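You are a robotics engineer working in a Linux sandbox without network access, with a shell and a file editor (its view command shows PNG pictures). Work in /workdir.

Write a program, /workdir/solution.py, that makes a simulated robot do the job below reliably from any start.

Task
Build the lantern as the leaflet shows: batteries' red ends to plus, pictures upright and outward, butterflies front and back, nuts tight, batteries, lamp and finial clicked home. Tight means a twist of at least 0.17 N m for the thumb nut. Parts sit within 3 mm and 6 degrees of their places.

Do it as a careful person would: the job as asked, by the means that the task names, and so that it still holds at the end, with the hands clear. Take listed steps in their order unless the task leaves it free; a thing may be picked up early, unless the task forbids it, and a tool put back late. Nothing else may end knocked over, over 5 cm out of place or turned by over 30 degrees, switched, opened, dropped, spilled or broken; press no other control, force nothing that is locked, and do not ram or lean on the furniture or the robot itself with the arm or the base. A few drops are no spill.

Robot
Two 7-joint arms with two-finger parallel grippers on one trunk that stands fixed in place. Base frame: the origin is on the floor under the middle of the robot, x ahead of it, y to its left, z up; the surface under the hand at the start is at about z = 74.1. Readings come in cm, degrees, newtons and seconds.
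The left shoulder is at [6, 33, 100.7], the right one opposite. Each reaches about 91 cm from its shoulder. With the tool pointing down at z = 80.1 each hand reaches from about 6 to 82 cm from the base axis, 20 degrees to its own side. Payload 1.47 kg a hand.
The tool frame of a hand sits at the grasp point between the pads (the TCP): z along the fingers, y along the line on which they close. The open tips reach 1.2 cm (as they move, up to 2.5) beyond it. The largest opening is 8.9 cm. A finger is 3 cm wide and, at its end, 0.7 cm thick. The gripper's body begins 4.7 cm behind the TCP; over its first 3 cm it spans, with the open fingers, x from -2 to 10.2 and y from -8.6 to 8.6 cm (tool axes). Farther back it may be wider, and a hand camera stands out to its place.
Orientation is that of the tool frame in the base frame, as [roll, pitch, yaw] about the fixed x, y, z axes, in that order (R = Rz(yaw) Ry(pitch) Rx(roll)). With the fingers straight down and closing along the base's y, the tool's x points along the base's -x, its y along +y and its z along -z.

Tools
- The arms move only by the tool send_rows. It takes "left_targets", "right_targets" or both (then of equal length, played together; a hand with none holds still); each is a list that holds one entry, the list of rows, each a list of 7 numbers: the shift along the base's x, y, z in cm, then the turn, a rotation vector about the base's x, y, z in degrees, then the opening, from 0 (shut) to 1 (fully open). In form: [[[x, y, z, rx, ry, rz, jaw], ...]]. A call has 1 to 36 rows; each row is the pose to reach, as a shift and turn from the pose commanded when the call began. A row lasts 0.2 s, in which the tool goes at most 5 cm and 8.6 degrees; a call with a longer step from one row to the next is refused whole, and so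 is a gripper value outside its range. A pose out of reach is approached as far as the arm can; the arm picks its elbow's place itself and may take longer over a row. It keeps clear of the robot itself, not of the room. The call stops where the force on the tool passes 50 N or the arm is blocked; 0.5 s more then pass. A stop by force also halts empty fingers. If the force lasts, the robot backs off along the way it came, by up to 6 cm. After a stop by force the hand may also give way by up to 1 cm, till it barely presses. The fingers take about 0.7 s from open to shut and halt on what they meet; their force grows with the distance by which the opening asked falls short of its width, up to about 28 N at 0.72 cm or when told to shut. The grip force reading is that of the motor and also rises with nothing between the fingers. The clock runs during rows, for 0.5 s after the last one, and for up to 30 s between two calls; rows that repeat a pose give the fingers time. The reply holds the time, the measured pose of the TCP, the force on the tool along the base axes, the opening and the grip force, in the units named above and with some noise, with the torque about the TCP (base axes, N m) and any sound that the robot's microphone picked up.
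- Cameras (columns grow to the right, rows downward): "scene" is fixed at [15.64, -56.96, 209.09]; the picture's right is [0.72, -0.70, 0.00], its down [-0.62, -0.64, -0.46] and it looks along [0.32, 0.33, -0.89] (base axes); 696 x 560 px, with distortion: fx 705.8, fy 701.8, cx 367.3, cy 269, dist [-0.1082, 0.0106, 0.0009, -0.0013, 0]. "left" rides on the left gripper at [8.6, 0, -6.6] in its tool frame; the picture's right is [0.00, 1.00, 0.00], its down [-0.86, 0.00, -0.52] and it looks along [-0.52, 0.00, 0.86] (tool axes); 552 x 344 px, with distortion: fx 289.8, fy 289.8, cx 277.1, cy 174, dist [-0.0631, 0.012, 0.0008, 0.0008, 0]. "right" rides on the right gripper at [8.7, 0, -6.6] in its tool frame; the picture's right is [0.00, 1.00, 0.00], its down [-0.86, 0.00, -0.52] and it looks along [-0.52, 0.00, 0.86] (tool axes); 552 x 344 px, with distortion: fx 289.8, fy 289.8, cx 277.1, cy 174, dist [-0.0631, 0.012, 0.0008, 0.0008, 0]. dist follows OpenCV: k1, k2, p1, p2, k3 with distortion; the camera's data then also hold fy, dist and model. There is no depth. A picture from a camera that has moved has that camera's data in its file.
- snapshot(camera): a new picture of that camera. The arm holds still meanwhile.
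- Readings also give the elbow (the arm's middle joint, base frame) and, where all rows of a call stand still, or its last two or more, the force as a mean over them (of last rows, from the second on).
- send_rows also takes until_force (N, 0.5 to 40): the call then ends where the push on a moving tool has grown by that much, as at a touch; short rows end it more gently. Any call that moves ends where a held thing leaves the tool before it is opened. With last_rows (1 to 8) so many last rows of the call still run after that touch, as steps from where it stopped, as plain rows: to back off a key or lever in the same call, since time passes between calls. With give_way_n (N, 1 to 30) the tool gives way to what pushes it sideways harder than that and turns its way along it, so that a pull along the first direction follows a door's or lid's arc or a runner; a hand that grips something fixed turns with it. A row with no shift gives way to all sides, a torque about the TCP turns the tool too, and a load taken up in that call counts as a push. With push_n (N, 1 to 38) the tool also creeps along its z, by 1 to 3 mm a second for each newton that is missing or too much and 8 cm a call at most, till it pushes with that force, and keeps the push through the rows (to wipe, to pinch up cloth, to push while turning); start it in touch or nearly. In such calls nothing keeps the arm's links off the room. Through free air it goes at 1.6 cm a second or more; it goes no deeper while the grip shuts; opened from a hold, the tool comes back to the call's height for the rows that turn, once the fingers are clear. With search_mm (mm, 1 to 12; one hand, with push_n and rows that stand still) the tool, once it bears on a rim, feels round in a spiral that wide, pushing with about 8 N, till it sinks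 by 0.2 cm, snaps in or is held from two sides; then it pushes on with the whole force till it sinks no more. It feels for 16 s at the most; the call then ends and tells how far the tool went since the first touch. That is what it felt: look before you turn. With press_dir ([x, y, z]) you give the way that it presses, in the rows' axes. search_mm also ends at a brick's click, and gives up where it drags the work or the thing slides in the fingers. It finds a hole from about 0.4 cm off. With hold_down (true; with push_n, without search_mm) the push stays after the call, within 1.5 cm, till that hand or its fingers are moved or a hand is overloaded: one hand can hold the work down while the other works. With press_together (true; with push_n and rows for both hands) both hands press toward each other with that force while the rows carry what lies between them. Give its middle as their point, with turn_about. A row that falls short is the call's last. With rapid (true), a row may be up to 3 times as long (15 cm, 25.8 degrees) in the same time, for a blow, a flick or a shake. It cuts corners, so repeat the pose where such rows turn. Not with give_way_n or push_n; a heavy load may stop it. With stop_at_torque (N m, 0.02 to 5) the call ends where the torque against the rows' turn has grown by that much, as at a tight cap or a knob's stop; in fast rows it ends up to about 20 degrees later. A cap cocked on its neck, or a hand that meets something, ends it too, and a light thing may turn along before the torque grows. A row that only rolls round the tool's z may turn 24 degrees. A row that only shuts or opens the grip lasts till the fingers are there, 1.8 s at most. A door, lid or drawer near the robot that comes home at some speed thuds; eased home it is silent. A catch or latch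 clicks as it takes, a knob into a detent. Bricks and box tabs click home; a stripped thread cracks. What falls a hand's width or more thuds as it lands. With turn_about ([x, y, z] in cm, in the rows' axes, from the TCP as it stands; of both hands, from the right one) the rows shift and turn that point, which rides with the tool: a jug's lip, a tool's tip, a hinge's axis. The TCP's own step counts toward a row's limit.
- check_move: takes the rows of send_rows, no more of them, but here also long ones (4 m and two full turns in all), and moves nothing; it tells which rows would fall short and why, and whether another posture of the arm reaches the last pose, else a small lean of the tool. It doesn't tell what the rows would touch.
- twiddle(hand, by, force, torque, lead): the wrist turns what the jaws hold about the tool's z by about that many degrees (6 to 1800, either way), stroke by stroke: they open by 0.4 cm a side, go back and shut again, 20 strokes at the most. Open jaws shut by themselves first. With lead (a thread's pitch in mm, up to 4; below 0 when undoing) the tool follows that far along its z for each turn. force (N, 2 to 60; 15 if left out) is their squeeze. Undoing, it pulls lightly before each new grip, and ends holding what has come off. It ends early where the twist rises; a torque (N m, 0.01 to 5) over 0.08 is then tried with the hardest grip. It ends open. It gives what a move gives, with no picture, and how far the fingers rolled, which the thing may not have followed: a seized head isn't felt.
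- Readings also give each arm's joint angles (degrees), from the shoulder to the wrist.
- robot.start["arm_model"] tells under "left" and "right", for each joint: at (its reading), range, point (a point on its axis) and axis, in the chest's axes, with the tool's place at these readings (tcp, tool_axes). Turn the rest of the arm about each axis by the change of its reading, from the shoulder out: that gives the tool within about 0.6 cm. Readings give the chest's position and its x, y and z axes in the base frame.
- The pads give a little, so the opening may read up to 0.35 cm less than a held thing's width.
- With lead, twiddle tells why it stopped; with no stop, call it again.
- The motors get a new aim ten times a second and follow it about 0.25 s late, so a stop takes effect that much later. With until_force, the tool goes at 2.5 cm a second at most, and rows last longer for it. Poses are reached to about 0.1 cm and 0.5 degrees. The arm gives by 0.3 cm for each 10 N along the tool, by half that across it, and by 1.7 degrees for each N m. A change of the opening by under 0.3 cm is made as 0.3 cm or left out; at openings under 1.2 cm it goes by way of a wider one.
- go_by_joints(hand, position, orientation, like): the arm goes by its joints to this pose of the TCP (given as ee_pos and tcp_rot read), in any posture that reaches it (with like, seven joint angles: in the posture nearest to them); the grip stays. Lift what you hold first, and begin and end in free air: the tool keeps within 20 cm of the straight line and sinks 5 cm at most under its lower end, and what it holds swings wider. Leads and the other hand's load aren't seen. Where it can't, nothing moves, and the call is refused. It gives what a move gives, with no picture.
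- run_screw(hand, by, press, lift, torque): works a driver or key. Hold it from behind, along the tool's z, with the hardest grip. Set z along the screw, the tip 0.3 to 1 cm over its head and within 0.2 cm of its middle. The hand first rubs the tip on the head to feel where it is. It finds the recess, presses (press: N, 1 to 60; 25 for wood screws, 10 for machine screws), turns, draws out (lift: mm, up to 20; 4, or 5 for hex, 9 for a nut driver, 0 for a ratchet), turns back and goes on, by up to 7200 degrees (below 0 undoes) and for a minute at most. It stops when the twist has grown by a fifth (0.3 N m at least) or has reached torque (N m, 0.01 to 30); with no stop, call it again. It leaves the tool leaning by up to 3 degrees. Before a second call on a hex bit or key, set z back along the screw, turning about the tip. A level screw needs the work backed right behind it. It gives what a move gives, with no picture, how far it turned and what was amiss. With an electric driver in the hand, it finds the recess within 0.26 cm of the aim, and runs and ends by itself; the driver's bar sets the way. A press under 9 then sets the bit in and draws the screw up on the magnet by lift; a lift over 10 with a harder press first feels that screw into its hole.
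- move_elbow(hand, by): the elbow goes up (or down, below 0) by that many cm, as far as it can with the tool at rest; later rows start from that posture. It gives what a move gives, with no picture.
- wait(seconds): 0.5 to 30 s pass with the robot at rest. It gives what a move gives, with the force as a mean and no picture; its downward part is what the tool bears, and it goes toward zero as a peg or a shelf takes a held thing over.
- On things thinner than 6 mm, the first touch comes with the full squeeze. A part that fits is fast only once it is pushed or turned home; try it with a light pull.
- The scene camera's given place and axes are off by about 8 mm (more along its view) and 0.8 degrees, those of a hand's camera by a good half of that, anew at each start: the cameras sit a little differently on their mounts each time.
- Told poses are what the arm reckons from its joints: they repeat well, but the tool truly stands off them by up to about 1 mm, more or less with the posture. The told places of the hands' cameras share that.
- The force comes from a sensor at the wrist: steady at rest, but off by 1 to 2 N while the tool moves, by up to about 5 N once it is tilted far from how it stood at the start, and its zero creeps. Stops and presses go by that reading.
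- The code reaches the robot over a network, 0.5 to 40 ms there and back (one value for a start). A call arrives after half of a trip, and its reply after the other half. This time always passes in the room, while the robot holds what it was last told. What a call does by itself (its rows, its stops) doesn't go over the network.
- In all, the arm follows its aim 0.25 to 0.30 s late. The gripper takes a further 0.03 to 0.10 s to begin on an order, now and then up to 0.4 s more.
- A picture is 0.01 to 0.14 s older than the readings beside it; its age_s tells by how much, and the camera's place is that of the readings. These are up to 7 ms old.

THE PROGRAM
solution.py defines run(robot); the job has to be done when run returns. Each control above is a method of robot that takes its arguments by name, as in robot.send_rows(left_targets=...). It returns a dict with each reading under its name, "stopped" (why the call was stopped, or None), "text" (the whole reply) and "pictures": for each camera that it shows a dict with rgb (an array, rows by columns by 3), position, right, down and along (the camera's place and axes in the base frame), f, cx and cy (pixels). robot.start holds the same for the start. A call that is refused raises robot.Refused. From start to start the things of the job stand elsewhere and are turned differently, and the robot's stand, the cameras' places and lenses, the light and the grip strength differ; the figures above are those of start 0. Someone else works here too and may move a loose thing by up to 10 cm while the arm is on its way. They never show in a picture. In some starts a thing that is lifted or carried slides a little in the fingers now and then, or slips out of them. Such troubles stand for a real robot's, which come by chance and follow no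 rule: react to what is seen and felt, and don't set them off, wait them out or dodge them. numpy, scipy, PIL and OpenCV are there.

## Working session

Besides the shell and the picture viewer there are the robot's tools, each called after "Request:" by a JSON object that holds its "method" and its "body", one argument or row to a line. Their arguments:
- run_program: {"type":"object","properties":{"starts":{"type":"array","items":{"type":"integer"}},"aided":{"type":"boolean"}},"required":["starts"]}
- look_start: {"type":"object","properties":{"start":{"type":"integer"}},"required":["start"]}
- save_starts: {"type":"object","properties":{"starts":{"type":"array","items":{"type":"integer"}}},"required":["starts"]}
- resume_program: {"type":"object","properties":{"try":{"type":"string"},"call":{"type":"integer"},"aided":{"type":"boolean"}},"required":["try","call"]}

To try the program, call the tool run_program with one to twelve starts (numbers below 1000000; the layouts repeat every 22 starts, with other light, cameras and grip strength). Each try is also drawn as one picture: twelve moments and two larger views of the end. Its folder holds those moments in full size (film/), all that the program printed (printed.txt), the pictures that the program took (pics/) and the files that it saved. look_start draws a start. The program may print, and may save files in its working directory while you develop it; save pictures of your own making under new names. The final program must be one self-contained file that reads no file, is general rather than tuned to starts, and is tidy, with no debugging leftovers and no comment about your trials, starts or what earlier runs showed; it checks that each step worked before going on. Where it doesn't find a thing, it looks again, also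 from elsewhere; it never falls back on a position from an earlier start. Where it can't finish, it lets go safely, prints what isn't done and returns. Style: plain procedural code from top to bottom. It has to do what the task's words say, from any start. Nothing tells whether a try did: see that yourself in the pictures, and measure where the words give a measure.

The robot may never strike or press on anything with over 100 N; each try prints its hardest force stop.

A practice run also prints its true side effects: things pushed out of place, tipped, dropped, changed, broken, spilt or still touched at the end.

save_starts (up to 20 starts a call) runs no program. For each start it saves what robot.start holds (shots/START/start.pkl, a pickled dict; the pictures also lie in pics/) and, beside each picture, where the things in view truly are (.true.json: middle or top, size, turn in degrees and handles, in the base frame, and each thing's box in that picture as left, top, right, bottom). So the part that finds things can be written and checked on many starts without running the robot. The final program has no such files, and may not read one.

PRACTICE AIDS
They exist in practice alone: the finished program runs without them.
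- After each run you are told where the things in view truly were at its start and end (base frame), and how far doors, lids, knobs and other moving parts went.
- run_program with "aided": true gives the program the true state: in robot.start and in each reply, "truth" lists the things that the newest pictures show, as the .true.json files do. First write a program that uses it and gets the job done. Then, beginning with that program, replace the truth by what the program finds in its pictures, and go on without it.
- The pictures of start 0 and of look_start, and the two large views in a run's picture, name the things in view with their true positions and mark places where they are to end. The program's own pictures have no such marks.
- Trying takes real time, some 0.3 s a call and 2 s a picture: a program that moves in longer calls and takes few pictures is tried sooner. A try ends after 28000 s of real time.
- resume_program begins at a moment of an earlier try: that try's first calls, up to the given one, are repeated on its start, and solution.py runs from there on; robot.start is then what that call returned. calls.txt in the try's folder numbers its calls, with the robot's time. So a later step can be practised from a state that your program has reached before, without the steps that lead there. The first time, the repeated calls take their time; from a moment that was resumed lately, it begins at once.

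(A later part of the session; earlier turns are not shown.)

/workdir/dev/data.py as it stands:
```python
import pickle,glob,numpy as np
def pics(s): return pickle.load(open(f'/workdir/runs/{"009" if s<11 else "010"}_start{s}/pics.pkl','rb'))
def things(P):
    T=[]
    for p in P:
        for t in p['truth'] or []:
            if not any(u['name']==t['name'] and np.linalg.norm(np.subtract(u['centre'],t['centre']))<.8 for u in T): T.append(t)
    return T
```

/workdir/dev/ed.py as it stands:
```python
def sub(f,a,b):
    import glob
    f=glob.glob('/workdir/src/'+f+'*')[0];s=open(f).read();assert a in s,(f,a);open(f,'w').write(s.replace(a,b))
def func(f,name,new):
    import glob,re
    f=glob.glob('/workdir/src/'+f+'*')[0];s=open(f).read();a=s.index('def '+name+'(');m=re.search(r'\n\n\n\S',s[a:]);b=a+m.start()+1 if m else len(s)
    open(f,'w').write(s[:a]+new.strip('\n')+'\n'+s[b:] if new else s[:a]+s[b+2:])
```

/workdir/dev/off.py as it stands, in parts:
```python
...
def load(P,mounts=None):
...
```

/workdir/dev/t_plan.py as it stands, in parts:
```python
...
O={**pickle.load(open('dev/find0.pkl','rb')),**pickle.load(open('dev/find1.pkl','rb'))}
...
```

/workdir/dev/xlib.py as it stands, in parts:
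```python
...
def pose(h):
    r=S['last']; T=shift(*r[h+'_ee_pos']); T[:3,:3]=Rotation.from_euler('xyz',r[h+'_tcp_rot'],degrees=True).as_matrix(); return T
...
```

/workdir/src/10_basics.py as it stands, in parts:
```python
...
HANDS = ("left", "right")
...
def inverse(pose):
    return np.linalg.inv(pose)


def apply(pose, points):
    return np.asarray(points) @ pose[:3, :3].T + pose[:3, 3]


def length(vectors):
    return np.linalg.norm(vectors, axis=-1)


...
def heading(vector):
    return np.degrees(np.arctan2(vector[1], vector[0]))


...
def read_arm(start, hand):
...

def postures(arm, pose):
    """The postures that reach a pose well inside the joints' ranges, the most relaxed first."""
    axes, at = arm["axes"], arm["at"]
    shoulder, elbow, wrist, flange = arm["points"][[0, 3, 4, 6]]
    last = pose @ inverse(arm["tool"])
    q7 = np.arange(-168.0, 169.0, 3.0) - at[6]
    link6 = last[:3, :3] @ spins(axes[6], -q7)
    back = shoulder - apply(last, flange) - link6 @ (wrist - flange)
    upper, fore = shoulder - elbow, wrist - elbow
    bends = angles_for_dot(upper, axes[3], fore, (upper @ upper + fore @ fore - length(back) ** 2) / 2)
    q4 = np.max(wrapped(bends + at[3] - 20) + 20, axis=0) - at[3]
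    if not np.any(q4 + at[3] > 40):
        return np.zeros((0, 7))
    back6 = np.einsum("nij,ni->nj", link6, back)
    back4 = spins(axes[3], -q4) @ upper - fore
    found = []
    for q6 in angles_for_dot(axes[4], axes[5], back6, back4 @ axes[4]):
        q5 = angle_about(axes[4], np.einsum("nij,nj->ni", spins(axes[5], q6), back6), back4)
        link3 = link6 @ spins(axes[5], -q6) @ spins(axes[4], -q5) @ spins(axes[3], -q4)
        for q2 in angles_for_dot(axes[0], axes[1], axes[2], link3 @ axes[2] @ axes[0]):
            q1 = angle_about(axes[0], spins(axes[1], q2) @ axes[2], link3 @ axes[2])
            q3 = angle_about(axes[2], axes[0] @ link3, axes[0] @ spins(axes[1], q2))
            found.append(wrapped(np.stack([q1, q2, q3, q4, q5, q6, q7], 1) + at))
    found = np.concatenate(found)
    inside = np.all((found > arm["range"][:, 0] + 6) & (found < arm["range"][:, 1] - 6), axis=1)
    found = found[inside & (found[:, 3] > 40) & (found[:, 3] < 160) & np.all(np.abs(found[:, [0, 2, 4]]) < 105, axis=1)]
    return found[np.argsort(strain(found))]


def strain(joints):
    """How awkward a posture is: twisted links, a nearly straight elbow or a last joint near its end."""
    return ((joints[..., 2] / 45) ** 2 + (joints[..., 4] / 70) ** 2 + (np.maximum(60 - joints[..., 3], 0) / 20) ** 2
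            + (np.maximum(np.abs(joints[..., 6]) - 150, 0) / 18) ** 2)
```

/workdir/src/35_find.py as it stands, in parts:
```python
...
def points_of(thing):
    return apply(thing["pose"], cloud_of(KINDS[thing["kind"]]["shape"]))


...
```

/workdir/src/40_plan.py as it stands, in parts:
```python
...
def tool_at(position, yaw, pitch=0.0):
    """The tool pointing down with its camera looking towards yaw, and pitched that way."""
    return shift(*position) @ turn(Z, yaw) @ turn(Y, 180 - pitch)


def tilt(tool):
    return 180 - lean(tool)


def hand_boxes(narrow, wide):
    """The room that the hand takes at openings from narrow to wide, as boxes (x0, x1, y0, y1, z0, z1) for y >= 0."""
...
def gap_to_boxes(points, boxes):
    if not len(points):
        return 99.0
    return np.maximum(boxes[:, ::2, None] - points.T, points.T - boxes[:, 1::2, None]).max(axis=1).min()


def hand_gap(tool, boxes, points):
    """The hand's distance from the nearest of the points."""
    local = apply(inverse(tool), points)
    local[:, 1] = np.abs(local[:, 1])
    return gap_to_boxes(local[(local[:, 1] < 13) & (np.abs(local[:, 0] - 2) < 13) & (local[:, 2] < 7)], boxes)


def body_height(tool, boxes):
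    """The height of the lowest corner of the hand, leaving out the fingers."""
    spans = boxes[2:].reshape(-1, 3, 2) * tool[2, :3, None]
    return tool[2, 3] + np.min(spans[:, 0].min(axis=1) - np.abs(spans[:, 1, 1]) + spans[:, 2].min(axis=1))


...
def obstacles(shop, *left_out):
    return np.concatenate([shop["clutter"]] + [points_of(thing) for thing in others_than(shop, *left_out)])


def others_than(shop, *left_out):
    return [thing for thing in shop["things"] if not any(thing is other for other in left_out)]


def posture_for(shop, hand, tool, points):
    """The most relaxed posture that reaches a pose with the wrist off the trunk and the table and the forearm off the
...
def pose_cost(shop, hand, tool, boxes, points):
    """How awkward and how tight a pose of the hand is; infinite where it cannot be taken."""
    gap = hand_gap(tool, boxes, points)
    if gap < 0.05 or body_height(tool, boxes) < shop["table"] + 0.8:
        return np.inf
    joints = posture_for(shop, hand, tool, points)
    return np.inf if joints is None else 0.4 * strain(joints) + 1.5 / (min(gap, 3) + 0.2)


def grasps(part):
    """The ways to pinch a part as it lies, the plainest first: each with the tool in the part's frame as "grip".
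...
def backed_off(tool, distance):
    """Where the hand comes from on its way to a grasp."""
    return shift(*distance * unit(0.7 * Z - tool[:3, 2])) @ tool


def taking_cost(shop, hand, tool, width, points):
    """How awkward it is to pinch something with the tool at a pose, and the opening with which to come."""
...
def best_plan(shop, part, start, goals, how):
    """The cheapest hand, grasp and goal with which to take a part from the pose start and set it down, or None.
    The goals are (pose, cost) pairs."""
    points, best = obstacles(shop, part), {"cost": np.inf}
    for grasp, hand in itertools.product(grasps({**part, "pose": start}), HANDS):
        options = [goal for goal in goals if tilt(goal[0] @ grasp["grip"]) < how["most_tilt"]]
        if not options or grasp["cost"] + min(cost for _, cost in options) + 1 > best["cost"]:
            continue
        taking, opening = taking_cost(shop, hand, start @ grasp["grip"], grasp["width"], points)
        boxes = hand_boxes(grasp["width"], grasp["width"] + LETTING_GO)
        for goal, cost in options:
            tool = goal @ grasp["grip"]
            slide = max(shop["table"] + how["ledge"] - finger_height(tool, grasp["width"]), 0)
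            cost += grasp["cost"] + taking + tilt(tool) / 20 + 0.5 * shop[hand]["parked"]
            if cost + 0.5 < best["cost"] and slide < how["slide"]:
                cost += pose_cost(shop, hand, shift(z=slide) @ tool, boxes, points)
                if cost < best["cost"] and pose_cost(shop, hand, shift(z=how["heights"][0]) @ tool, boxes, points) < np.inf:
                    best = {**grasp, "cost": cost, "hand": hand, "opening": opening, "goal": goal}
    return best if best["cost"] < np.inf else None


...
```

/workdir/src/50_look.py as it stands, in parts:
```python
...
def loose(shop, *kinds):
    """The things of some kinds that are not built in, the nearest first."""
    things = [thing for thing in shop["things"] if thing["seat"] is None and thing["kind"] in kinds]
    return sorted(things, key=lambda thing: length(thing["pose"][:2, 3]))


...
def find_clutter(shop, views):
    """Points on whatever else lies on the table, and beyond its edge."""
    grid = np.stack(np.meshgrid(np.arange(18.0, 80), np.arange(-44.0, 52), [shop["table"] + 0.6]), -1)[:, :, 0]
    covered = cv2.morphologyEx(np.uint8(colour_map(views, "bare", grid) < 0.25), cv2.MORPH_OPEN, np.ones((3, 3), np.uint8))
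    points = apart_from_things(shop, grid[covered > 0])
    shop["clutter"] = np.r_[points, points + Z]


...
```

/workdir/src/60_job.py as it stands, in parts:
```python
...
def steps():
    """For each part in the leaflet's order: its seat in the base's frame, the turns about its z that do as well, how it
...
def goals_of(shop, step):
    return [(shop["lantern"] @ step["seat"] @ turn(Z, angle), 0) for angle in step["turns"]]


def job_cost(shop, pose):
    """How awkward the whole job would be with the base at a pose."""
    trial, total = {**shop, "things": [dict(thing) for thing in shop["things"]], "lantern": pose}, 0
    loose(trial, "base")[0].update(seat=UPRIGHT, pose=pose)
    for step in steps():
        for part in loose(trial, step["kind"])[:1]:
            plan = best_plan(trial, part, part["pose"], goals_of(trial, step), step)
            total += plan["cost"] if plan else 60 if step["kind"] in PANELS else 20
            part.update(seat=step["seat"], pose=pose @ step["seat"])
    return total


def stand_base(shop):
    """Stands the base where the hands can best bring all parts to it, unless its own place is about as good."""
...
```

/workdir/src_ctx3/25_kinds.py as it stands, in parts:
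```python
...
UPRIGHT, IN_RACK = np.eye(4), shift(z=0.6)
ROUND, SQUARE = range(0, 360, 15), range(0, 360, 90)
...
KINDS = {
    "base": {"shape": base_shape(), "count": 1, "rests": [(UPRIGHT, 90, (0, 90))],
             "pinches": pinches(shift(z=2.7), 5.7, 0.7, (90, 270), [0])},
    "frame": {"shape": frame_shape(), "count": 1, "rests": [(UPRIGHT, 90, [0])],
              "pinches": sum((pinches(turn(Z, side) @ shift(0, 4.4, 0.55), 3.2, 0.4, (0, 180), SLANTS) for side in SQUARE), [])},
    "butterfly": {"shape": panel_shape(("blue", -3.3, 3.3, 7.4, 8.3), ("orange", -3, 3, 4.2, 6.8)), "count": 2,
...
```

```bash
cd /workdir && python - <<'E'
exec(open('/workdir/dev/ed.py').read())
func('60','job_cost','''
def job_cost(shop, pose):
    """How awkward it would be, with the base at a pose, to build in the parts that are not round."""
    trial, total = {**shop, "things": [dict(thing) for thing in shop["things"]], "lantern": pose}, 0
    loose(trial, "base")[0].update(seat=UPRIGHT, pose=pose)
    for step in steps():
        for part in loose(trial, step["kind"])[:1]:
            if step["turns"] != ROUND:
                plan = best_plan(trial, part, part["pose"], goals_of(trial, step), step)
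                total += plan["cost"] if plan else 60 if step["kind"] in PANELS else 20
            part.update(seat=step["seat"], pose=pose @ step["seat"])
    return total
''')
sub('40','min(cost for _, cost in options) + 1 > best["cost"]','min(cost for _, cost in options) + 2 > best["cost"]')
sub('40','if cost + 0.5 < best["cost"] and','if cost + 1 < best["cost"] and')
sub('40','''    return np.maximum(boxes[:, ::2, None] - points.T, points.T - boxes[:, 1::2, None]).max(axis=1).min()''','''    points = points.T.copy()
    return np.maximum(boxes[:, ::2, None] - points, points - boxes[:, 1::2, None]).max(axis=1).min()''')
sub('40','''    gap = hand_gap(tool, boxes, points)
    if gap < 0.05 or body_height(tool, boxes) < shop["table"] + 0.8:
        return np.inf
    joints = posture_for(shop, hand, tool, points)
    return np.inf if joints is None else 0.4 * strain(joints) + 1.5 / (min(gap, 3) + 0.2)''','''    if not within_reach(shop[hand], tool) or body_height(tool, boxes) < shop["table"] + 0.8:
        return np.inf
    gap = hand_gap(tool, boxes, points)
    joints = None if gap < 0.05 else posture_for(shop, hand, tool, points)
    return np.inf if joints is None else 0.4 * strain(joints) + 1.5 / (min(gap, 3) + 0.2)''')
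sub('10','''def postures(arm, pose):''','''def within_reach(arm, pose):
    """Whether the outstretched arm would be long enough for a pose."""
    places = arm["points"][[0, 3, 4, 6]]
    return length(apply(pose @ inverse(arm["tool"]), places[3]) - places[0]) < length(np.diff(places, axis=0)).sum()


def postures(arm, pose):''')
E
cat > dev/t.py <<'E'
exec(open('/workdir/dev/off.py').read())
arm=read_arm(pickle.load(open('shots/0/start.pkl','rb')),'left');p=arm['points'][[0,3,4,6]];print(length(np.diff(p,axis=0)))
r=np.random.default_rng(0);m=0
for i in range(3000):
    T=tool_at([r.uniform(60,95),r.uniform(0,40),r.uniform(76,100)],r.uniform(0,360),r.uniform(-60,60))
    if len(postures(arm,T)): m=max(m,length(apply(T@inverse(arm['tool']),p[3])-p[0]))
print(m)
E
python dev/t.py;  timeout 500 python -m cProfile -s tottime dev/t_plan.py '[6]' 2>&1 | head -12 | cut -c1-130
```

```text
[29.76 35.12 12.32]
76.29532365372116
6 [32. 10.]90 9s buR9/8 tuL20/8 buL29/10 tuR20/8 17s
         16295151 function calls (16280476 primitive calls) in 17.161 seconds

   Ordered by: internal time

   ncalls  tottime  percall  cumtime  percall filename:lineno(function)
   225291    2.176    0.000    2.735    0.000 10_basics.py:20(spins)
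     7477    1.403    0.000    8.468    0.001 10_basics.py:116(postures)
   130344    1.316    0.000    1.330    0.000 10_basics.py:50(apply)
   235758    1.109    0.000    1.109    0.000 {method 'reduce' of 'numpy.ufunc' objects}
    96598    0.910    0.000    3.069    0.000 numeric.py:1556(cross)
   579626    0.758    0.000    1.194    0.000 numeric.py:1420(normalize_axis_tuple)
```

```bash
cd /workdir; (timeout 570 python dev/t_plan.py 'range(0,22,2)' > /tmp/a0 2>&1 & timeout 570 python dev/t_plan.py 'range(1,22,2)' > /tmp/a1 2>&1; wait); sort -n /tmp/a0 /tmp/a1
```

```text
0 [ 40. -11.]82 5s ba(ba28)R0/5 tuR8/7 buR19/9 tuR10/7 16s
1 [44. -6.]0 6s baL0/13 tuL20/8 frR20/8 roR10/4 12s
2 [40.  6.]90 8s buL19/9 tuL9/7 buL19/9 tuL28/9 roR10/4 fi(fi6)R56/13 31s
3 [40. -4.]90 7s buL10/8 tuL19/8 fiL30/14 15s
4 [34. -2.]0 7s ba(ba10)L0/5 buL10/8 tuL19/8 19s
5 [ 53. -11.]66 6s ba!FAIL poL10/4 tuR10/7 buL11/8 tuR9/7 nu(nu10)L0/4 fi(fi29)L0/3 121s
6 [32. 10.]90 7s buR9/8 tuL20/8 buL29/10 tuR20/8 13s
8 [36. -2.]0 8s ba!FAIL poL10/4 tuL19/8 buL28/10 tuR9/7 38s
```

```bash
cd /workdir && cat > dev/t.py <<'E'
exec(open('/workdir/dev/t_plan.py').read().split('for s in eval')[0])
for s in (5,7,8,10):
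    start=pickle.load(open(f'shots/{s}/start.pkl','rb'))
    shop={'things':[t for k in KINDS for t in O.get((s,k),[])[:KINDS[k]['count']]],'failed':[]};b=shop['things'][0];b['seat']=None;shop['table']=b['pose'][2,3];p0=b['pose']
    for h in HANDS: shop[h]={**read_arm(start,h),'parked':False}
    find_clutter(shop,load([p for p in data.pics(s) if p['tag']=='survey'],O[s,'M'])[0]);t0=time.process_time()
    for part in loose(shop,*PARTS):
        pts=obstacles(shop,part);G=grasps(part);ok=[]
        for g in G:
            ok+=[(round(tilt(part['pose']@g['grip'])),g['width']) for h in HANDS if taking_cost(shop,h,part['pose']@g['grip'],g['width'],pts)[0]<np.inf]
            if len(ok)>3:break
        if len(ok)<=3 and part['kind']!='base':
            print(s,part['kind'],part['pose'][:3,3],heading(part['pose'][:3,2]).round(),ok)
            if not ok:
              for g in G:
                T=part['pose']@g['grip']
                for h in HANDS:
                    if len(postures(shop[h],T)): print('   ',h,round(tilt(T)),g['width'],[(t['kind'],round(float(x),1)) for t in others_than(shop,part) for x in [min(hand_gap(backed_off(T,d),hand_boxes(g['width'],g['width']+.7),points_of(t)) for d in (0,3,7))] if x<0.3],[posture_for(shop,h,backed_off(T,d),pts) is not None for d in (0,3,7)],round(hand_gap(T,hand_boxes(g['width'],g['width']+.7),shop['clutter']),1))
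E
timeout 500 python dev/t.py
```

```text
5 battery [ 76.77 -12.2   74.48] 105.0 []
    right 10 5 [('tulip', -1.2)] [True, True, True] 99.0
    right 10 5 [('tulip', -1.2)] [True, True, True] 99.0
    right 20 5 [('tulip', -1.3)] [True, True, True] 99.0
    right 20 5 [('tulip', -1.3)] [True, True, True] 99.0
    right 28 5 [('tulip', -0.8)] [True, True, True] 99.0
    right 28 5 [('tulip', -0.8), ('shade', 0.1)] [True, True, True] 99.0
    right 35 5 [('tulip', -0.2), ('shade', 0.1)] [False, True, True] 99.0
    right 35 5 [('tulip', -0.2), ('shade', -0.3)] [False, True, True] 99.0
    right 45 5 [('butterfly', 0.1), ('shade', -0.5)] [False, False, True] 99.0
    right 45 5 [('butterfly', 0.1), ('shade', -0.9)] [False, False, True] 99.0
7 lamp [ 57.44 -12.13  73.09] -159.0 []
    left 0 2.4 [('leaflet', -0.7)] [False, True, True] 99.0
    right 0 2.4 [('leaflet', -0.7)] [True, True, True] 99.0
    left 0 2.4 [('leaflet', -0.5)] [False, True, True] 99.0
    right 0 2.4 [('leaflet', -0.5)] [True, True, True] 99.0
    left 0 2.4 [('leaflet', -0.4)] [False, True, True] 99.0
    right 0 2.4 [('leaflet', -0.4)] [True, True, True] 99.0
    left 0 2.4 [('leaflet', -0.5)] [False, True, True] 99.0
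    right 0 2.4 [('leaflet', -0.5)] [True, True, True] 99.0
    left 0 2.4 [('leaflet', -0.5)] [False, True, True] 99.0
    right 0 2.4 [('leaflet', -0.5)] [True, True, True] 99.0
    left 0 2.4 [('leaflet', -0.6)] [False, True, True] 99.0
    right 0 2.4 [('leaflet', -0.6)] [True, True, True] 99.0
    left 0 2.4 [('leaflet', -1.0)] [False, True, True] 99.0
    right 0 2.4 [('leaflet', -1.0)] [True, True, True] 99.0
    left 0 2.4 [('leaflet', -1.1)] [False, True, True] 99.0
    right 0 2.4 [('leaflet', -1.1)] [True, True, True] 99.0
    left 0 2.4 [('leaflet', -0.9)] [False, True, True] 99.0
    right 0 2.4 [('leaflet', -0.9)] [True, True, True] 99.0
    left 0 2.4 [('leaflet', -1.0)] [False, True, True] 99.0
    right 0 2.4 [('leaflet', -1.0)] [True, True, True] 99.0
    left 0 2.4 [('leaflet', -1.2)] [False, True, True] 99.0
    right 0 2.4 [('leaflet', -1.2)] [True, True, True] 99.0
    left 0 2.4 [('leaflet', -0.8)] [False, True, True] 99.0
    right 0 2.4 [('leaflet', -0.8)] [True, True, True] 99.0
    left 0 2.4 [('leaflet', -1.3)] [False, True, True] 99.0
    right 0 2.4 [('leaflet', -1.3)] [True, True, True] 99.0
    left 0 2.4 [('base', -0.7), ('leaflet', -1.2)] [False, True, True] 99.0
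    right 0 2.4 [('base', -0.7), ('leaflet', -1.2)] [True, True, True] 99.0
    left 0 2.4 [('base', -0.6), ('leaflet', -1.3)] [False, True, True] 99.0
    right 0 2.4 [('base', -0.6), ('leaflet', -1.3)] [True, True, True] 99.0
    left 0 2.4 [('leaflet', -1.0)] [False, True, True] 99.0
    right 0 2.4 [('leaflet', -1.0)] [True, True, True] 99.0
    left 0 2.4 [('leaflet', -1.2)] [False, True, True] 99.0
    right 0 2.4 [('leaflet', -1.2)] [True, True, True] 99.0
    left 0 2.4 [('leaflet', -0.8)] [False, True, True] 99.0
    right 0 2.4 [('leaflet', -0.8)] [True, True, True] 99.0
    left 0 2.4 [('leaflet', -1.0)] [False, True, True] 99.0
    right 0 2.4 [('leaflet', -1.0)] [True, True, True] 99.0
    left 0 2.4 [('leaflet', -1.1)] [False, True, True] 99.0
    right 0 2.4 [('leaflet', -1.1)] [True, True, True] 99.0
    left 0 2.4 [('leaflet', -0.9)] [False, True, True] 99.0
    right 0 2.4 [('leaflet', -0.9)] [True, True, True] 99.0
    left 0 2.4 [('leaflet', -1.0)] [False, True, True] 99.0
    right 0 2.4 [('leaflet', -1.0)] [True, True, True] 99.0
    left 0 2.4 [('leaflet', -1.2)] [False, True, True] 99.0
    right 0 2.4 [('leaflet', -1.2)] [True, True, True] 99.0
    left 0 2.4 [('leaflet', -0.8)] [False, True, True] 99.0
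    right 0 2.4 [('leaflet', -0.8)] [True, True, True] 99.0
    left 10 5.8 [('leaflet', -1.4)] [False, False, False] 99.0
    right 10 5.8 [('leaflet', -1.4)] [False, False, True] 99.0
    left 10 5.8 [('leaflet', -1.6)] [False, False, True] 99.0
    right 10 5.8 [('leaflet', -1.6)] [False, False, True] 99.0
    left 10 5.8 [('leaflet', -1.1)] [False, True, True] 99.0
    right 10 5.8 [('leaflet', -1.1)] [True, True, True] 99.0
    left 10 5.8 [('leaflet', -1.1)] [False, True, True] 99.0
    right 10 5.8 [('leaflet', -1.1)] [True, True, True] 99.0
    right 10 6.3 [('leaflet', -1.2)] [True, True, True] 99.0
    right 10 6.3 [('leaflet', -1.2)] [True, True, True] 99.0
    left 10 6.3 [('base', 0.0), ('leaflet', -1.2)] [False, False, True] 99.0
    right 10 6.3 [('base', 0.0), ('leaflet', -1.2)] [False, False, True] 99.0
    left 10 6.3 [('base', 0.0), ('leaflet', -1.8)] [False, False, True] 99.0
    right 10 6.3 [('base', 0.0), ('leaflet', -1.8)] [False, False, True] 99.0
    left 20 5.8 [('base', 0.0), ('leaflet', -2.3)] [False, False, False] 99.0
    right 20 5.8 [('base', 0.0), ('leaflet', -2.3)] [False, False, False] 99.0
    left 20 5.8 [('base', 0.0), ('leaflet', -2.4)] [False, False, False] 99.0
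    right 20 5.8 [('base', 0.0), ('leaflet', -2.4)] [False, False, False] 99.0
    right 20 5.8 [('leaflet', -0.9)] [True, True, True] 99.0
    right 20 5.8 [('leaflet', -0.9)] [True, True, True] 99.0
    right 20 6.3 [('leaflet', -1.2)] [True, True, True] 99.0
    right 20 6.3 [('leaflet', -1.2)] [True, True, True] 99.0
    left 20 6.3 [('base', -0.4), ('leaflet', -2.0)] [False, False, False] 99.0
    right 20 6.3 [('base', -0.4), ('leaflet', -2.0)] [False, False, False] 99.0
    left 20 6.3 [('base', -0.4), ('leaflet', -2.0)] [False, False, False] 99.0
    right 20 6.3 [('base', -0.4), ('leaflet', -2.0)] [False, False, False] 99.0
    left 28 5.8 [('base', -1.9), ('leaflet', -3.2)] [False, False, False] 99.0
    right 28 5.8 [('base', -1.9), ('leaflet', -3.2)] [False, False, False] 99.0
    left 28 5.8 [('base', -1.9), ('leaflet', -3.2)] [False, False, False] 99.0
    right 28 5.8 [('base', -1.9), ('leaflet', -3.2)] [False, False, False] 99.0
    right 28 5.8 [('leaflet', -0.6)] [True, True, True] 99.0
    right 28 5.8 [('leaflet', -0.6)] [True, True, True] 99.0
    right 28 6.3 [('leaflet', -1.2), ('shade', -0.1)] [True, True, True] 99.0
    right 28 6.3 [('leaflet', -1.2)] [True, True, True] 99.0
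    left 28 6.3 [('base', -0.4), ('leaflet', -3.0)] [False, False, False] 99.0
    right 28 6.3 [('base', -0.4), ('leaflet', -3.0)] [False, False, False] 99.0
    left 28 6.3 [('base', -0.4), ('leaflet', -3.0)] [False, False, False] 99.0
    right 28 6.3 [('base', -0.4), ('leaflet', -3.0)] [False, False, False] 99.0
    left 35 5.8 [('base', -2.1), ('leaflet', -3.2)] [False, False, False] 99.0
    right 35 5.8 [('base', -2.1), ('leaflet', -3.2)] [False, False, False] 99.0
    left 35 5.8 [('base', -2.1), ('leaflet', -3.2)] [False, False, False] 99.0
    right 35 5.8 [('base', -2.1), ('leaflet', -3.2)] [False, False, False] 99.0
    right 35 5.8 [('leaflet', -0.5)] [True, True, True] 99.0
    right 35 5.8 [('leaflet', -0.5)] [True, True, True] 99.0
    right 35 6.3 [('leaflet', -1.2), ('shade', -0.8)] [True, True, False] 99.0
    right 35 6.3 [('leaflet', -1.2)] [True, True, False] 99.0
    left 35 6.3 [('base', -0.4), ('leaflet', -3.0)] [False, False, False] 99.0
    right 35 6.3 [('base', -0.4), ('leaflet', -3.0)] [False, False, False] 99.0
    left 35 6.3 [('base', -0.4), ('leaflet', -3.0)] [False, False, False] 99.0
    right 35 6.3 [('base', -0.4), ('leaflet', -3.0)] [False, False, False] 99.0
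    left 45 5.8 [('base', -2.1), ('leaflet', -3.2)] [False, False, False] 99.0
    right 45 5.8 [('base', -2.1), ('leaflet', -3.2)] [False, False, False] 99.0
    left 45 5.8 [('base', -2.1), ('leaflet', -3.2)] [False, False, False] 99.0
    right 45 5.8 [('base', -2.1), ('leaflet', -3.2)] [False, False, False] 99.0
    right 45 5.8 [('leaflet', -0.5), ('nut', -0.5)] [True, True, True] 99.0
    right 45 5.8 [('leaflet', -0.5)] [True, True, True] 99.0
    left 45 6.3 [('base', -0.4), ('leaflet', -2.4)] [False, False, False] 99.0
    right 45 6.3 [('base', -0.4), ('leaflet', -2.4)] [False, False, False] 99.0
    left 45 6.3 [('base', -0.4), ('leaflet', -2.0)] [False, False, False] 99.0
    right 45 6.3 [('base', -0.4), ('leaflet', -2.0)] [False, False, False] 99.0
7 butterfly [70.66 10.39 73.99] -38.0 []
    left 0 7.8 [('leaflet', -2.7)] [False, False, False] 99.0
    left 0 7.8 [('leaflet', -2.7)] [False, False, False] 99.0
    left 10 7.8 [('leaflet', -2.7)] [False, False, False] 7.0
    left 10 7.8 [('leaflet', -2.7)] [False, False, False] 7.0
    left 20 7.8 [('leaflet', -2.7)] [False, False, False] 7.1
    right 20 7.8 [('leaflet', -2.7)] [False, False, False] 7.1
    left 20 7.8 [('leaflet', -2.7)] [False, False, False] 7.1
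    right 20 7.8 [('leaflet', -2.7)] [False, False, False] 7.1
    left 28 7.8 [('leaflet', -2.7)] [False, False, False] 7.7
    right 28 7.8 [('leaflet', -2.7)] [False, False, False] 7.7
    left 28 7.8 [('leaflet', -2.7)] [False, False, False] 7.7
    right 28 7.8 [('leaflet', -2.7)] [False, False, False] 7.7
    left 35 7.8 [('base', -0.2), ('leaflet', -2.1)] [False, False, False] 6.2
    right 35 7.8 [('base', -0.2), ('leaflet', -2.1)] [False, False, False] 6.2
    left 35 7.8 [('leaflet', -2.1)] [False, False, False] 7.8
    right 35 7.8 [('leaflet', -2.1)] [False, False, False] 7.8
    left 45 7.8 [('base', -0.4), ('leaflet', -1.4)] [False, False, False] 5.5
    right 45 7.8 [('base', -0.4), ('leaflet', -1.4)] [False, False, False] 5.5
    left 45 7.8 [('base', 0.3), ('leaflet', -1.4)] [False, False, False] 7.6
    right 45 7.8 [('base', 0.3), ('leaflet', -1.4)] [False, False, False] 7.6
    left 55 7.8 [('base', -0.0), ('leaflet', -0.9)] [False, False, False] 6.8
    right 55 7.8 [('base', -0.0), ('leaflet', -0.9)] [False, False, False] 6.8
    left 55 7.8 [('base', -0.4), ('leaflet', -0.9)] [False, False, False] 5.2
    right 55 7.8 [('base', -0.4), ('leaflet', -0.9)] [False, False, False] 5.2
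7 tulip [77.08 11.23 74.01] 17.0 []
    left 9 7.8 [('leaflet', -2.6)] [False, False, False] 10.9
    left 9 7.8 [('leaflet', -2.6)] [False, False, False] 99.0
    left 19 7.8 [('leaflet', -3.1)] [False, False, False] 10.1
    left 19 7.8 [('leaflet', -3.1)] [False, False, False] 99.0
    left 27 7.8 [('leaflet', -3.2)] [False, False, False] 99.0
    left 27 7.8 [('leaflet', -3.2)] [False, False, False] 99.0
    left 34 7.8 [('leaflet', -3.2)] [False, False, False] 7.8
    left 34 7.8 [('leaflet', -3.2)] [False, False, False] 99.0
    left 44 7.8 [('leaflet', -2.7)] [False, False, False] 99.0
    right 44 7.8 [('leaflet', -2.7)] [False, False, False] 99.0
    left 44 7.8 [('leaflet', -2.7)] [False, False, False] 5.8
    right 44 7.8 [('leaflet', -2.7)] [False, False, False] 5.8
    left 54 7.8 [('leaflet', -1.9)] [False, False, False] 99.0
    right 54 7.8 [('leaflet', -1.9)] [False, False, False] 99.0
    left 54 7.8 [('butterfly', 0.1), ('leaflet', -1.9)] [False, False, False] 5.8
    right 54 7.8 [('butterfly', 0.1), ('leaflet', -1.9)] [False, False, False] 5.8
7 frame [81.62 -8.22 73.16] 175.0 [(28, 3.2), (35, 3.2)]
7 battery [78.54 38.17 73.87] -146.0 [(10, 1.4)]
8 battery [87.13 22.26 74.48] 136.0 []
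10 lamp [ 52.65 -16.63  74.8 ] -36.0 []
    left 0 2.4 [('leaflet', -1.7)] [False, True, True] 99.0
    right 0 2.4 [('leaflet', -1.7)] [False, True, True] 99.0
    left 0 2.4 [('leaflet', -1.7)] [False, True, True] 99.0
    right 0 2.4 [('leaflet', -1.7)] [False, True, True] 99.0
    left 0 2.4 [('leaflet', -1.7)] [False, True, True] 99.0
    right 0 2.4 [('leaflet', -1.7)] [False, True, True] 99.0
    left 0 2.4 [('leaflet', -1.6)] [False, True, True] 99.0
    right 0 2.4 [('leaflet', -1.6)] [False, True, True] 99.0
    left 0 2.4 [('leaflet', -1.1)] [False, True, True] 10.0
    right 0 2.4 [('leaflet', -1.1)] [False, True, True] 10.0
    left 0 2.4 [('leaflet', -1.2)] [False, True, True] 10.9
    right 0 2.4 [('leaflet', -1.2)] [False, True, True] 10.9
    left 0 2.4 [('leaflet', -1.0)] [False, True, True] 99.0
    right 0 2.4 [('leaflet', -1.0)] [False, True, True] 99.0
    left 0 2.4 [('leaflet', -0.8)] [False, True, True] 99.0
    right 0 2.4 [('leaflet', -0.8)] [False, True, True] 99.0
    left 0 2.4 [('leaflet', -0.9)] [False, True, True] 99.0
    right 0 2.4 [('leaflet', -0.9)] [False, True, True] 99.0
    left 0 2.4 [('leaflet', -1.2)] [False, True, True] 99.0
    right 0 2.4 [('leaflet', -1.2)] [False, True, True] 99.0
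    left 0 2.4 [('leaflet', -1.2)] [False, True, True] 99.0
    right 0 2.4 [('leaflet', -1.2)] [False, True, True] 99.0
    left 0 2.4 [('leaflet', -1.2)] [False, True, True] 99.0
    right 0 2.4 [('leaflet', -1.2)] [False, True, True] 99.0
    left 0 2.4 [('leaflet', -1.7)] [False, True, True] 99.0
    right 0 2.4 [('leaflet', -1.7)] [False, True, True] 99.0
    left 0 2.4 [('leaflet', -1.7)] [False, True, True] 99.0
    right 0 2.4 [('leaflet', -1.7)] [False, True, True] 99.0
    left 0 2.4 [('leaflet', -1.7)] [False, True, True] 99.0
    right 0 2.4 [('leaflet', -1.7)] [False, True, True] 99.0
    left 0 2.4 [('leaflet', -1.7)] [False, True, True] 99.0
    right 0 2.4 [('leaflet', -1.7)] [False, True, True] 99.0
    left 0 2.4 [('leaflet', -1.7)] [False, True, True] 99.0
    right 0 2.4 [('leaflet', -1.7)] [False, True, True] 99.0
    left 0 2.4 [('leaflet', -1.2)] [False, True, True] 99.0
    right 0 2.4 [('leaflet', -1.2)] [False, True, True] 99.0
    left 0 2.4 [('base', 0.2), ('leaflet', -1.2)] [False, True, True] 99.0
    right 0 2.4 [('base', 0.2), ('leaflet', -1.2)] [False, True, True] 99.0
    left 0 2.4 [('base', 0.3), ('leaflet', -1.0)] [False, True, True] 99.0
    right 0 2.4 [('base', 0.3), ('leaflet', -1.0)] [False, True, True] 99.0
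    left 0 2.4 [('leaflet', -1.2)] [False, True, True] 99.0
    right 0 2.4 [('leaflet', -1.2)] [False, True, True] 99.0
    left 0 2.4 [('leaflet', -1.5)] [False, True, True] 99.0
    right 0 2.4 [('leaflet', -1.5)] [False, True, True] 99.0
    left 0 2.4 [('leaflet', -1.4)] [False, False, True] 10.2
    right 0 2.4 [('leaflet', -1.4)] [False, True, True] 10.2
    left 0 2.4 [('leaflet', -1.7)] [False, True, True] 99.0
    right 0 2.4 [('leaflet', -1.7)] [False, True, True] 99.0
    left 10 5.8 [('leaflet', -2.5)] [False, False, True] 99.0
    right 10 5.8 [('leaflet', -2.5)] [False, False, True] 99.0
    left 10 5.8 [('leaflet', -2.0)] [False, False, True] 99.0
    right 10 5.8 [('leaflet', -2.0)] [False, False, True] 99.0
    left 10 5.8 [('leaflet', -2.0)] [False, False, False] 99.0
    right 10 5.8 [('leaflet', -2.0)] [False, False, True] 99.0
    left 10 5.8 [('leaflet', -2.1)] [False, False, False] 99.0
    right 10 5.8 [('leaflet', -2.1)] [False, False, True] 99.0
    left 10 6.3 [('leaflet', -2.1)] [False, False, False] 99.0
    right 10 6.3 [('leaflet', -2.1)] [False, False, False] 99.0
    left 10 6.3 [('base', -0.3), ('leaflet', -2.5)] [False, False, False] 99.0
    right 10 6.3 [('base', -0.3), ('leaflet', -2.5)] [False, False, False] 99.0
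    left 10 6.3 [('leaflet', -0.4)] [False, False, False] 99.0
    right 10 6.3 [('leaflet', -0.4)] [False, True, True] 99.0
    left 10 6.3 [('leaflet', -1.3)] [False, False, False] 99.0
    right 10 6.3 [('leaflet', -1.3)] [False, True, True] 99.0
< truncated lines 231-365 >
...3), ('shade', 0.1)] [True, True, True] 99.0
    right 20 2.24 [('leaflet', -1.2)] [True, True, True] 99.0
    right 20 2.24 [('leaflet', -1.2)] [True, True, True] 99.0
    right 20 2.24 [('leaflet', -0.2), ('shade', -0.0)] [True, True, True] 99.0
    right 20 2.24 [('leaflet', -0.2), ('shade', -0.0)] [True, True, True] 99.0
    left 20 2.24 [('leaflet', -1.0)] [False, False, False] 99.0
    right 20 2.24 [('leaflet', -1.0)] [False, True, True] 99.0
    left 20 2.24 [('leaflet', -1.0)] [False, False, False] 99.0
    right 20 2.24 [('leaflet', -1.0)] [False, True, True] 99.0
    right 20 2.24 [('leaflet', -0.3), ('shade', -0.1)] [True, True, True] 99.0
    right 20 2.24 [('leaflet', -0.3), ('shade', -0.1)] [True, True, True] 99.0
    left 20 2.24 [('leaflet', -0.9)] [False, False, False] 99.0
    right 20 2.24 [('leaflet', -0.9)] [False, False, True] 99.0
    left 20 2.24 [('leaflet', -1.3)] [False, False, False] 99.0
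    right 20 2.24 [('leaflet', -1.3)] [False, False, True] 99.0
    right 20 2.24 [('leaflet', -0.7), ('shade', 0.3)] [True, True, True] 99.0
    right 20 2.24 [('leaflet', -0.7), ('shade', 0.3)] [True, True, True] 99.0
    left 20 2.24 [('leaflet', -1.2)] [False, False, False] 99.0
    right 20 2.24 [('leaflet', -1.2)] [False, False, False] 99.0
    left 20 2.24 [('leaflet', -1.3)] [False, False, False] 99.0
    right 20 2.24 [('leaflet', -1.3)] [False, False, False] 99.0
    right 20 2.24 [('leaflet', -0.6)] [True, True, False] 99.0
    right 20 2.24 [('leaflet', -0.6)] [True, True, False] 99.0
    left 20 2.24 [('leaflet', -1.3)] [False, False, False] 99.0
    right 20 2.24 [('leaflet', -1.3)] [False, False, False] 99.0
    left 20 2.24 [('leaflet', -1.3)] [False, False, False] 99.0
    right 20 2.24 [('leaflet', -1.3)] [False, False, False] 99.0
    right 20 2.24 [('leaflet', -1.2)] [True, True, False] 99.0
    right 20 2.24 [('leaflet', -1.2)] [True, True, False] 99.0
    left 20 2.24 [('leaflet', -1.2), ('shade', 0.2)] [False, False, False] 99.0
    right 20 2.24 [('leaflet', -1.2), ('shade', 0.2)] [False, False, False] 99.0
    left 20 2.24 [('leaflet', -1.3), ('shade', 0.2)] [False, False, False] 99.0
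    right 20 2.24 [('leaflet', -1.3), ('shade', 0.2)] [False, False, False] 99.0
    right 20 2.24 [('leaflet', -1.0)] [False, True, False] 99.0
    right 20 2.24 [('leaflet', -1.0)] [False, True, False] 99.0
    left 20 2.24 [('leaflet', -1.2), ('shade', 0.0)] [False, False, False] 99.0
    right 20 2.24 [('leaflet', -1.2), ('shade', 0.0)] [False, False, False] 99.0
    left 20 2.24 [('leaflet', -1.2), ('shade', 0.0)] [False, False, False] 99.0
    right 20 2.24 [('leaflet', -1.2), ('shade', 0.0)] [False, False, False] 99.0
    right 20 2.24 [('leaflet', -0.9)] [False, False, True] 99.0
    right 20 2.24 [('leaflet', -1.3)] [False, False, True] 99.0
    right 20 2.24 [('leaflet', -1.2), ('shade', -0.1)] [False, False, False] 99.0
    right 20 2.24 [('leaflet', -1.3), ('shade', -0.1)] [False, False, False] 99.0
    right 20 2.24 [('leaflet', -1.1)] [False, False, False] 99.0
    right 20 2.24 [('leaflet', -1.3)] [False, False, False] 99.0
    right 20 2.24 [('leaflet', -1.3), ('shade', 0.2)] [False, False, False] 99.0
    right 20 2.24 [('leaflet', -1.3), ('shade', 0.2)] [False, False, False] 99.0
    right 28 2.24 [('leaflet', -0.5)] [True, True, True] 99.0
    right 28 2.24 [('leaflet', -0.5)] [True, True, True] 99.0
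    right 28 2.24 [('leaflet', -0.3)] [True, True, True] 99.0
    right 28 2.24 [('leaflet', -0.3)] [True, True, True] 99.0
    right 28 2.24 [('leaflet', -0.3)] [True, True, True] 99.0
    right 28 2.24 [('leaflet', -0.3)] [True, True, True] 99.0
    right 28 2.24 [('leaflet', -0.6)] [True, True, True] 99.0
    right 28 2.24 [('leaflet', -0.6)] [True, True, True] 99.0
    right 28 2.24 [('leaflet', -0.5)] [True, True, True] 99.0
    right 28 2.24 [('leaflet', -0.5)] [True, True, True] 99.0
    right 28 2.24 [('leaflet', -0.9)] [True, True, True] 99.0
    right 28 2.24 [('leaflet', -0.9)] [True, True, True] 99.0
    right 28 2.24 [('leaflet', -0.3), ('shade', 0.0)] [True, True, True] 99.0
    right 28 2.24 [('leaflet', -0.3), ('shade', 0.0)] [True, True, True] 99.0
    left 28 2.24 [('leaflet', -1.3)] [False, False, False] 99.0
    right 28 2.24 [('leaflet', -1.3)] [False, True, True] 99.0
    left 28 2.24 [('leaflet', -1.3)] [False, False, False] 99.0
    right 28 2.24 [('leaflet', -1.3)] [False, True, True] 99.0
    right 28 2.24 [('leaflet', -0.3), ('shade', -0.1)] [True, True, True] 99.0
    right 28 2.24 [('leaflet', -0.3), ('shade', -0.1)] [True, True, True] 99.0
    left 28 2.24 [('leaflet', -1.1), ('lamp', -0.8)] [False, False, False] 99.0
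    right 28 2.24 [('leaflet', -1.1), ('lamp', -0.8)] [False, False, True] 99.0
    left 28 2.24 [('leaflet', -1.1)] [False, False, False] 99.0
    right 28 2.24 [('leaflet', -1.1)] [False, False, True] 99.0
    right 28 2.24 [('leaflet', -0.3), ('shade', -0.1)] [True, True, False] 99.0
    right 28 2.24 [('leaflet', -0.3), ('shade', -0.1)] [True, True, False] 99.0
    left 28 2.24 [('leaflet', -1.3)] [False, False, False] 99.0
    right 28 2.24 [('leaflet', -1.3)] [False, False, False] 99.0
    left 28 2.24 [('leaflet', -1.6), ('lamp', 0.1)] [False, False, False] 99.0
    right 28 2.24 [('leaflet', -1.6), ('lamp', 0.1)] [False, False, False] 99.0
    left 28 2.24 [('leaflet', -2.1)] [False, False, False] 99.0
    right 28 2.24 [('leaflet', -2.1)] [False, False, False] 99.0
    left 28 2.24 [('leaflet', -2.1)] [False, False, False] 99.0
    right 28 2.24 [('leaflet', -2.1)] [False, False, False] 99.0
    left 28 2.24 [('leaflet', -2.6)] [False, False, False] 99.0
    right 28 2.24 [('leaflet', -2.6)] [False, False, False] 99.0
    left 28 2.24 [('leaflet', -2.6)] [False, False, False] 99.0
    right 28 2.24 [('leaflet', -2.6)] [False, False, False] 99.0
    left 28 2.24 [('leaflet', -2.8), ('shade', 0.2)] [False, False, False] 99.0
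    right 28 2.24 [('leaflet', -2.8), ('shade', 0.2)] [False, False, False] 99.0
    left 28 2.24 [('leaflet', -2.8), ('shade', 0.2)] [False, False, False] 99.0
    right 28 2.24 [('leaflet', -2.8), ('shade', 0.2)] [False, False, False] 99.0
    left 28 2.24 [('leaflet', -2.9), ('shade', -0.1)] [False, False, False] 99.0
    right 28 2.24 [('leaflet', -2.9), ('shade', -0.1)] [False, False, False] 99.0
    left 28 2.24 [('leaflet', -2.9), ('shade', -0.1)] [False, False, False] 99.0
    right 28 2.24 [('leaflet', -2.9), ('shade', -0.1)] [False, False, False] 99.0
    left 28 2.24 [('leaflet', -2.8), ('shade', -0.2)] [False, False, False] 99.0
    right 28 2.24 [('leaflet', -2.8), ('shade', -0.2)] [False, False, False] 99.0
    left 28 2.24 [('leaflet', -2.8), ('shade', -0.2)] [False, False, False] 99.0
    right 28 2.24 [('leaflet', -2.8), ('shade', -0.2)] [False, False, False] 99.0
    right 28 2.24 [('leaflet', -2.0)] [False, False, False] 99.0
    right 28 2.24 [('leaflet', -2.0)] [False, False, False] 99.0
    right 28 2.24 [('leaflet', -2.5), ('shade', 0.1)] [False, False, False] 99.0
    right 28 2.24 [('leaflet', -2.5), ('shade', 0.1)] [False, False, False] 99.0
    right 35 2.24 [('leaflet', -0.3)] [True, True, True] 99.0
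    right 35 2.24 [('leaflet', -0.3)] [True, True, True] 99.0
    right 35 2.24 [('leaflet', -0.4)] [True, True, True] 99.0
    right 35 2.24 [('leaflet', -0.4)] [True, True, True] 99.0
    right 35 2.24 [('leaflet', -0.3)] [True, True, True] 99.0
    right 35 2.24 [('leaflet', -0.3)] [True, True, True] 99.0
    right 35 2.24 [('leaflet', -0.5)] [True, True, True] 99.0
    right 35 2.24 [('leaflet', -0.5)] [True, True, True] 99.0
    right 35 2.24 [('leaflet', -0.4)] [True, True, True] 99.0
    right 35 2.24 [('leaflet', -0.4)] [True, True, True] 99.0
    right 35 2.24 [('leaflet', -1.1)] [True, True, True] 99.0
    right 35 2.24 [('leaflet', -1.1)] [True, True, True] 99.0
    right 35 2.24 [('leaflet', -0.1), ('shade', 0.1)] [True, True, True] 99.0
    right 35 2.24 [('leaflet', -0.1), ('shade', 0.1)] [True, True, True] 99.0
    left 35 2.24 [('leaflet', -1.2), ('lamp', 0.0)] [False, False, True] 99.0
    right 35 2.24 [('leaflet', -1.2), ('lamp', 0.0)] [False, True, True] 99.0
    left 35 2.24 [('leaflet', -1.2)] [False, False, True] 99.0
    right 35 2.24 [('leaflet', -1.2)] [False, True, True] 99.0
    right 35 2.24 [('leaflet', -0.3), ('shade', -0.3)] [True, True, False] 99.0
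    right 35 2.24 [('leaflet', -0.3), ('shade', -0.3)] [True, True, False] 99.0
    left 35 2.24 [('leaflet', -1.5), ('lamp', -1.3)] [False, False, False] 99.0
    right 35 2.24 [('leaflet', -1.5), ('lamp', -1.3)] [False, False, True] 99.0
    left 35 2.24 [('leaflet', -1.2)] [False, False, False] 99.0
    right 35 2.24 [('leaflet', -1.2)] [False, False, False] 99.0
    left 35 2.24 [('leaflet', -2.2)] [False, False, False] 99.0
    right 35 2.24 [('leaflet', -2.2)] [False, False, False] 99.0
    left 35 2.24 [('leaflet', -2.2), ('lamp', -0.0)] [False, False, False] 99.0
    right 35 2.24 [('leaflet', -2.2), ('lamp', -0.0)] [False, False, False] 99.0
    left 35 2.24 [('leaflet', -3.2)] [False, False, False] 99.0
    right 35 2.24 [('leaflet', -3.2)] [False, False, False] 99.0
    left 35 2.24 [('leaflet', -3.2)] [False, False, False] 99.0
    right 35 2.24 [('leaflet', -3.2)] [False, False, False] 99.0
    left 35 2.24 [('leaflet', -3.2)] [False, False, False] 99.0
    right 35 2.24 [('leaflet', -3.2)] [False, False, False] 99.0
    left 35 2.24 [('base', -0.1), ('leaflet', -3.2)] [False, False, False] 99.0
    right 35 2.24 [('base', -0.1), ('leaflet', -3.2)] [False, False, False] 99.0
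    left 35 2.24 [('leaflet', -3.2)] [False, False, False] 99.0
    right 35 2.24 [('leaflet', -3.2)] [False, False, False] 99.0
    left 35 2.24 [('leaflet', -3.2)] [False, False, False] 99.0
    right 35 2.24 [('leaflet', -3.2)] [False, False, False] 99.0
    left 35 2.24 [('leaflet', -3.1), ('shade', -0.4)] [False, False, False] 99.0
    right 35 2.24 [('leaflet', -3.1), ('shade', -0.4)] [False, False, False] 99.0
    left 35 2.24 [('base', -0.2), ('leaflet', -3.1), ('shade', -0.4)] [False, False, False] 99.0
    right 35 2.24 [('base', -0.2), ('leaflet', -3.1), ('shade', -0.4)] [False, False, False] 99.0
    left 35 2.24 [('leaflet', -3.2), ('shade', -0.3)] [False, False, False] 99.0
    right 35 2.24 [('leaflet', -3.2), ('shade', -0.3)] [False, False, False] 99.0
    left 35 2.24 [('leaflet', -3.2), ('shade', -0.3)] [False, False, False] 99.0
    right 35 2.24 [('leaflet', -3.2), ('shade', -0.3)] [False, False, False] 99.0
    right 35 2.24 [('leaflet', -3.2), ('shade', -0.4)] [False, False, False] 99.0
    right 35 2.24 [('leaflet', -3.2), ('shade', -0.4)] [False, False, False] 99.0
    right 45 2.24 [('leaflet', -0.2)] [True, True, True] 99.0
    right 45 2.24 [('leaflet', -0.2)] [True, True, True] 99.0
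    right 45 2.24 [('leaflet', -0.4)] [True, True, True] 99.0
    right 45 2.24 [('leaflet', -0.4)] [True, True, True] 99.0
    right 45 2.24 [('leaflet', -0.3)] [True, True, True] 99.0
    right 45 2.24 [('leaflet', -0.3)] [True, True, True] 99.0
    right 45 2.24 [('leaflet', -0.7)] [False, False, True] 99.0
    right 45 2.24 [('leaflet', -0.7)] [False, False, False] 99.0
    right 45 2.24 [('leaflet', -0.3)] [True, True, True] 99.0
    right 45 2.24 [('leaflet', -0.3)] [True, True, True] 99.0
    right 45 2.24 [('leaflet', -1.1)] [True, True, True] 99.0
    right 45 2.24 [('leaflet', -1.1)] [True, True, True] 99.0
    right 45 2.24 [('leaflet', -0.1)] [True, True, True] 99.0
    right 45 2.24 [('leaflet', -0.1)] [True, True, True] 99.0
    left 45 2.24 [('leaflet', -1.2)] [False, False, True] 99.0
    right 45 2.24 [('leaflet', -1.2)] [False, False, True] 99.0
    left 45 2.24 [('leaflet', -1.2), ('lamp', -1.0)] [False, False, True] 99.0
    right 45 2.24 [('leaflet', -1.2), ('lamp', -1.0)] [False, False, True] 99.0
    left 45 2.24 [('leaflet', -2.0), ('lamp', -1.3)] [False, False, False] 99.0
    right 45 2.24 [('leaflet', -2.0), ('lamp', -1.3)] [False, False, False] 99.0
    left 45 2.24 [('leaflet', -1.9)] [False, False, False] 99.0
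    right 45 2.24 [('leaflet', -1.9)] [False, False, False] 99.0
    left 45 2.24 [('leaflet', -3.2)] [False, False, False] 99.0
    right 45 2.24 [('leaflet', -3.2)] [False, False, False] 99.0
    left 45 2.24 [('leaflet', -3.2), ('lamp', -1.3)] [False, False, False] 99.0
    right 45 2.24 [('leaflet', -3.2), ('lamp', -1.3)] [False, False, False] 99.0
    left 45 2.24 [('base', -0.4), ('leaflet', -3.2)] [False, False, False] 99.0
    right 45 2.24 [('base', -0.4), ('leaflet', -3.2)] [False, False, False] 99.0
    left 45 2.24 [('base', -0.4), ('leaflet', -3.2)] [False, False, False] 99.0
    right 45 2.24 [('base', -0.4), ('leaflet', -3.2)] [False, False, False] 99.0
    left 45 2.24 [('base', -0.2), ('leaflet', -3.2)] [False, False, False] 99.0
    right 45 2.24 [('base', -0.2), ('leaflet', -3.2)] [False, False, False] 99.0
    left 45 2.24 [('base', -0.2), ('leaflet', -3.2)] [False, False, False] 99.0
    right 45 2.24 [('base', -0.2), ('leaflet', -3.2)] [False, False, False] 99.0
    left 45 2.24 [('base', -0.7), ('leaflet', -3.2)] [False, False, False] 99.0
    right 45 2.24 [('base', -0.7), ('leaflet', -3.2)] [False, False, False] 99.0
    left 45 2.24 [('base', -0.7), ('leaflet', -3.2)] [False, False, False] 99.0
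    right 45 2.24 [('base', -0.7), ('leaflet', -3.2)] [False, False, False] 99.0
    left 45 2.24 [('base', -0.6), ('leaflet', -2.7), ('shade', -0.4)] [False, False, False] 99.0
    right 45 2.24 [('base', -0.6), ('leaflet', -2.7), ('shade', -0.4)] [False, False, False] 99.0
    left 45 2.24 [('base', -0.6), ('leaflet', -2.7), ('shade', -0.4)] [False, False, False] 99.0
    right 45 2.24 [('base', -0.6), ('leaflet', -2.7), ('shade', -0.4)] [False, False, False] 99.0
    left 45 2.24 [('leaflet', -3.1), ('shade', -0.7)] [False, False, False] 99.0
    right 45 2.24 [('leaflet', -3.1), ('shade', -0.7)] [False, False, False] 99.0
    left 45 2.24 [('leaflet', -3.1), ('shade', -0.7)] [False, False, False] 99.0
    right 45 2.24 [('leaflet', -3.1), ('shade', -0.7)] [False, False, False] 99.0
    left 45 2.24 [('leaflet', -3.2), ('shade', -0.9)] [False, False, False] 99.0
    left 45 2.24 [('leaflet', -3.2), ('shade', -0.9)] [False, False, False] 99.0
10 frame [83.23 -3.39 74.78] 46.0 []
    right 35 3.2 [('leaflet', -3.2)] [False, False, False] 99.0
    right 35 3.2 [('leaflet', -3.2)] [False, False, False] 99.0
    right 35 3.2 [('leaflet', -2.1)] [False, False, False] 99.0
    right 35 3.2 [('leaflet', -2.7), ('shade', -0.4)] [False, False, False] 99.0
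    left 45 3.2 [('leaflet', -3.2)] [False, False, False] 99.0
    right 45 3.2 [('leaflet', -3.2)] [False, False, False] 99.0
    left 45 3.2 [('leaflet', -3.2)] [False, False, False] 99.0
    right 45 3.2 [('leaflet', -3.2)] [False, False, False] 99.0
    right 45 3.2 [('leaflet', -2.3)] [False, False, False] 99.0
    right 45 3.2 [('leaflet', -2.4), ('shade', -0.8)] [False, False, False] 99.0
```

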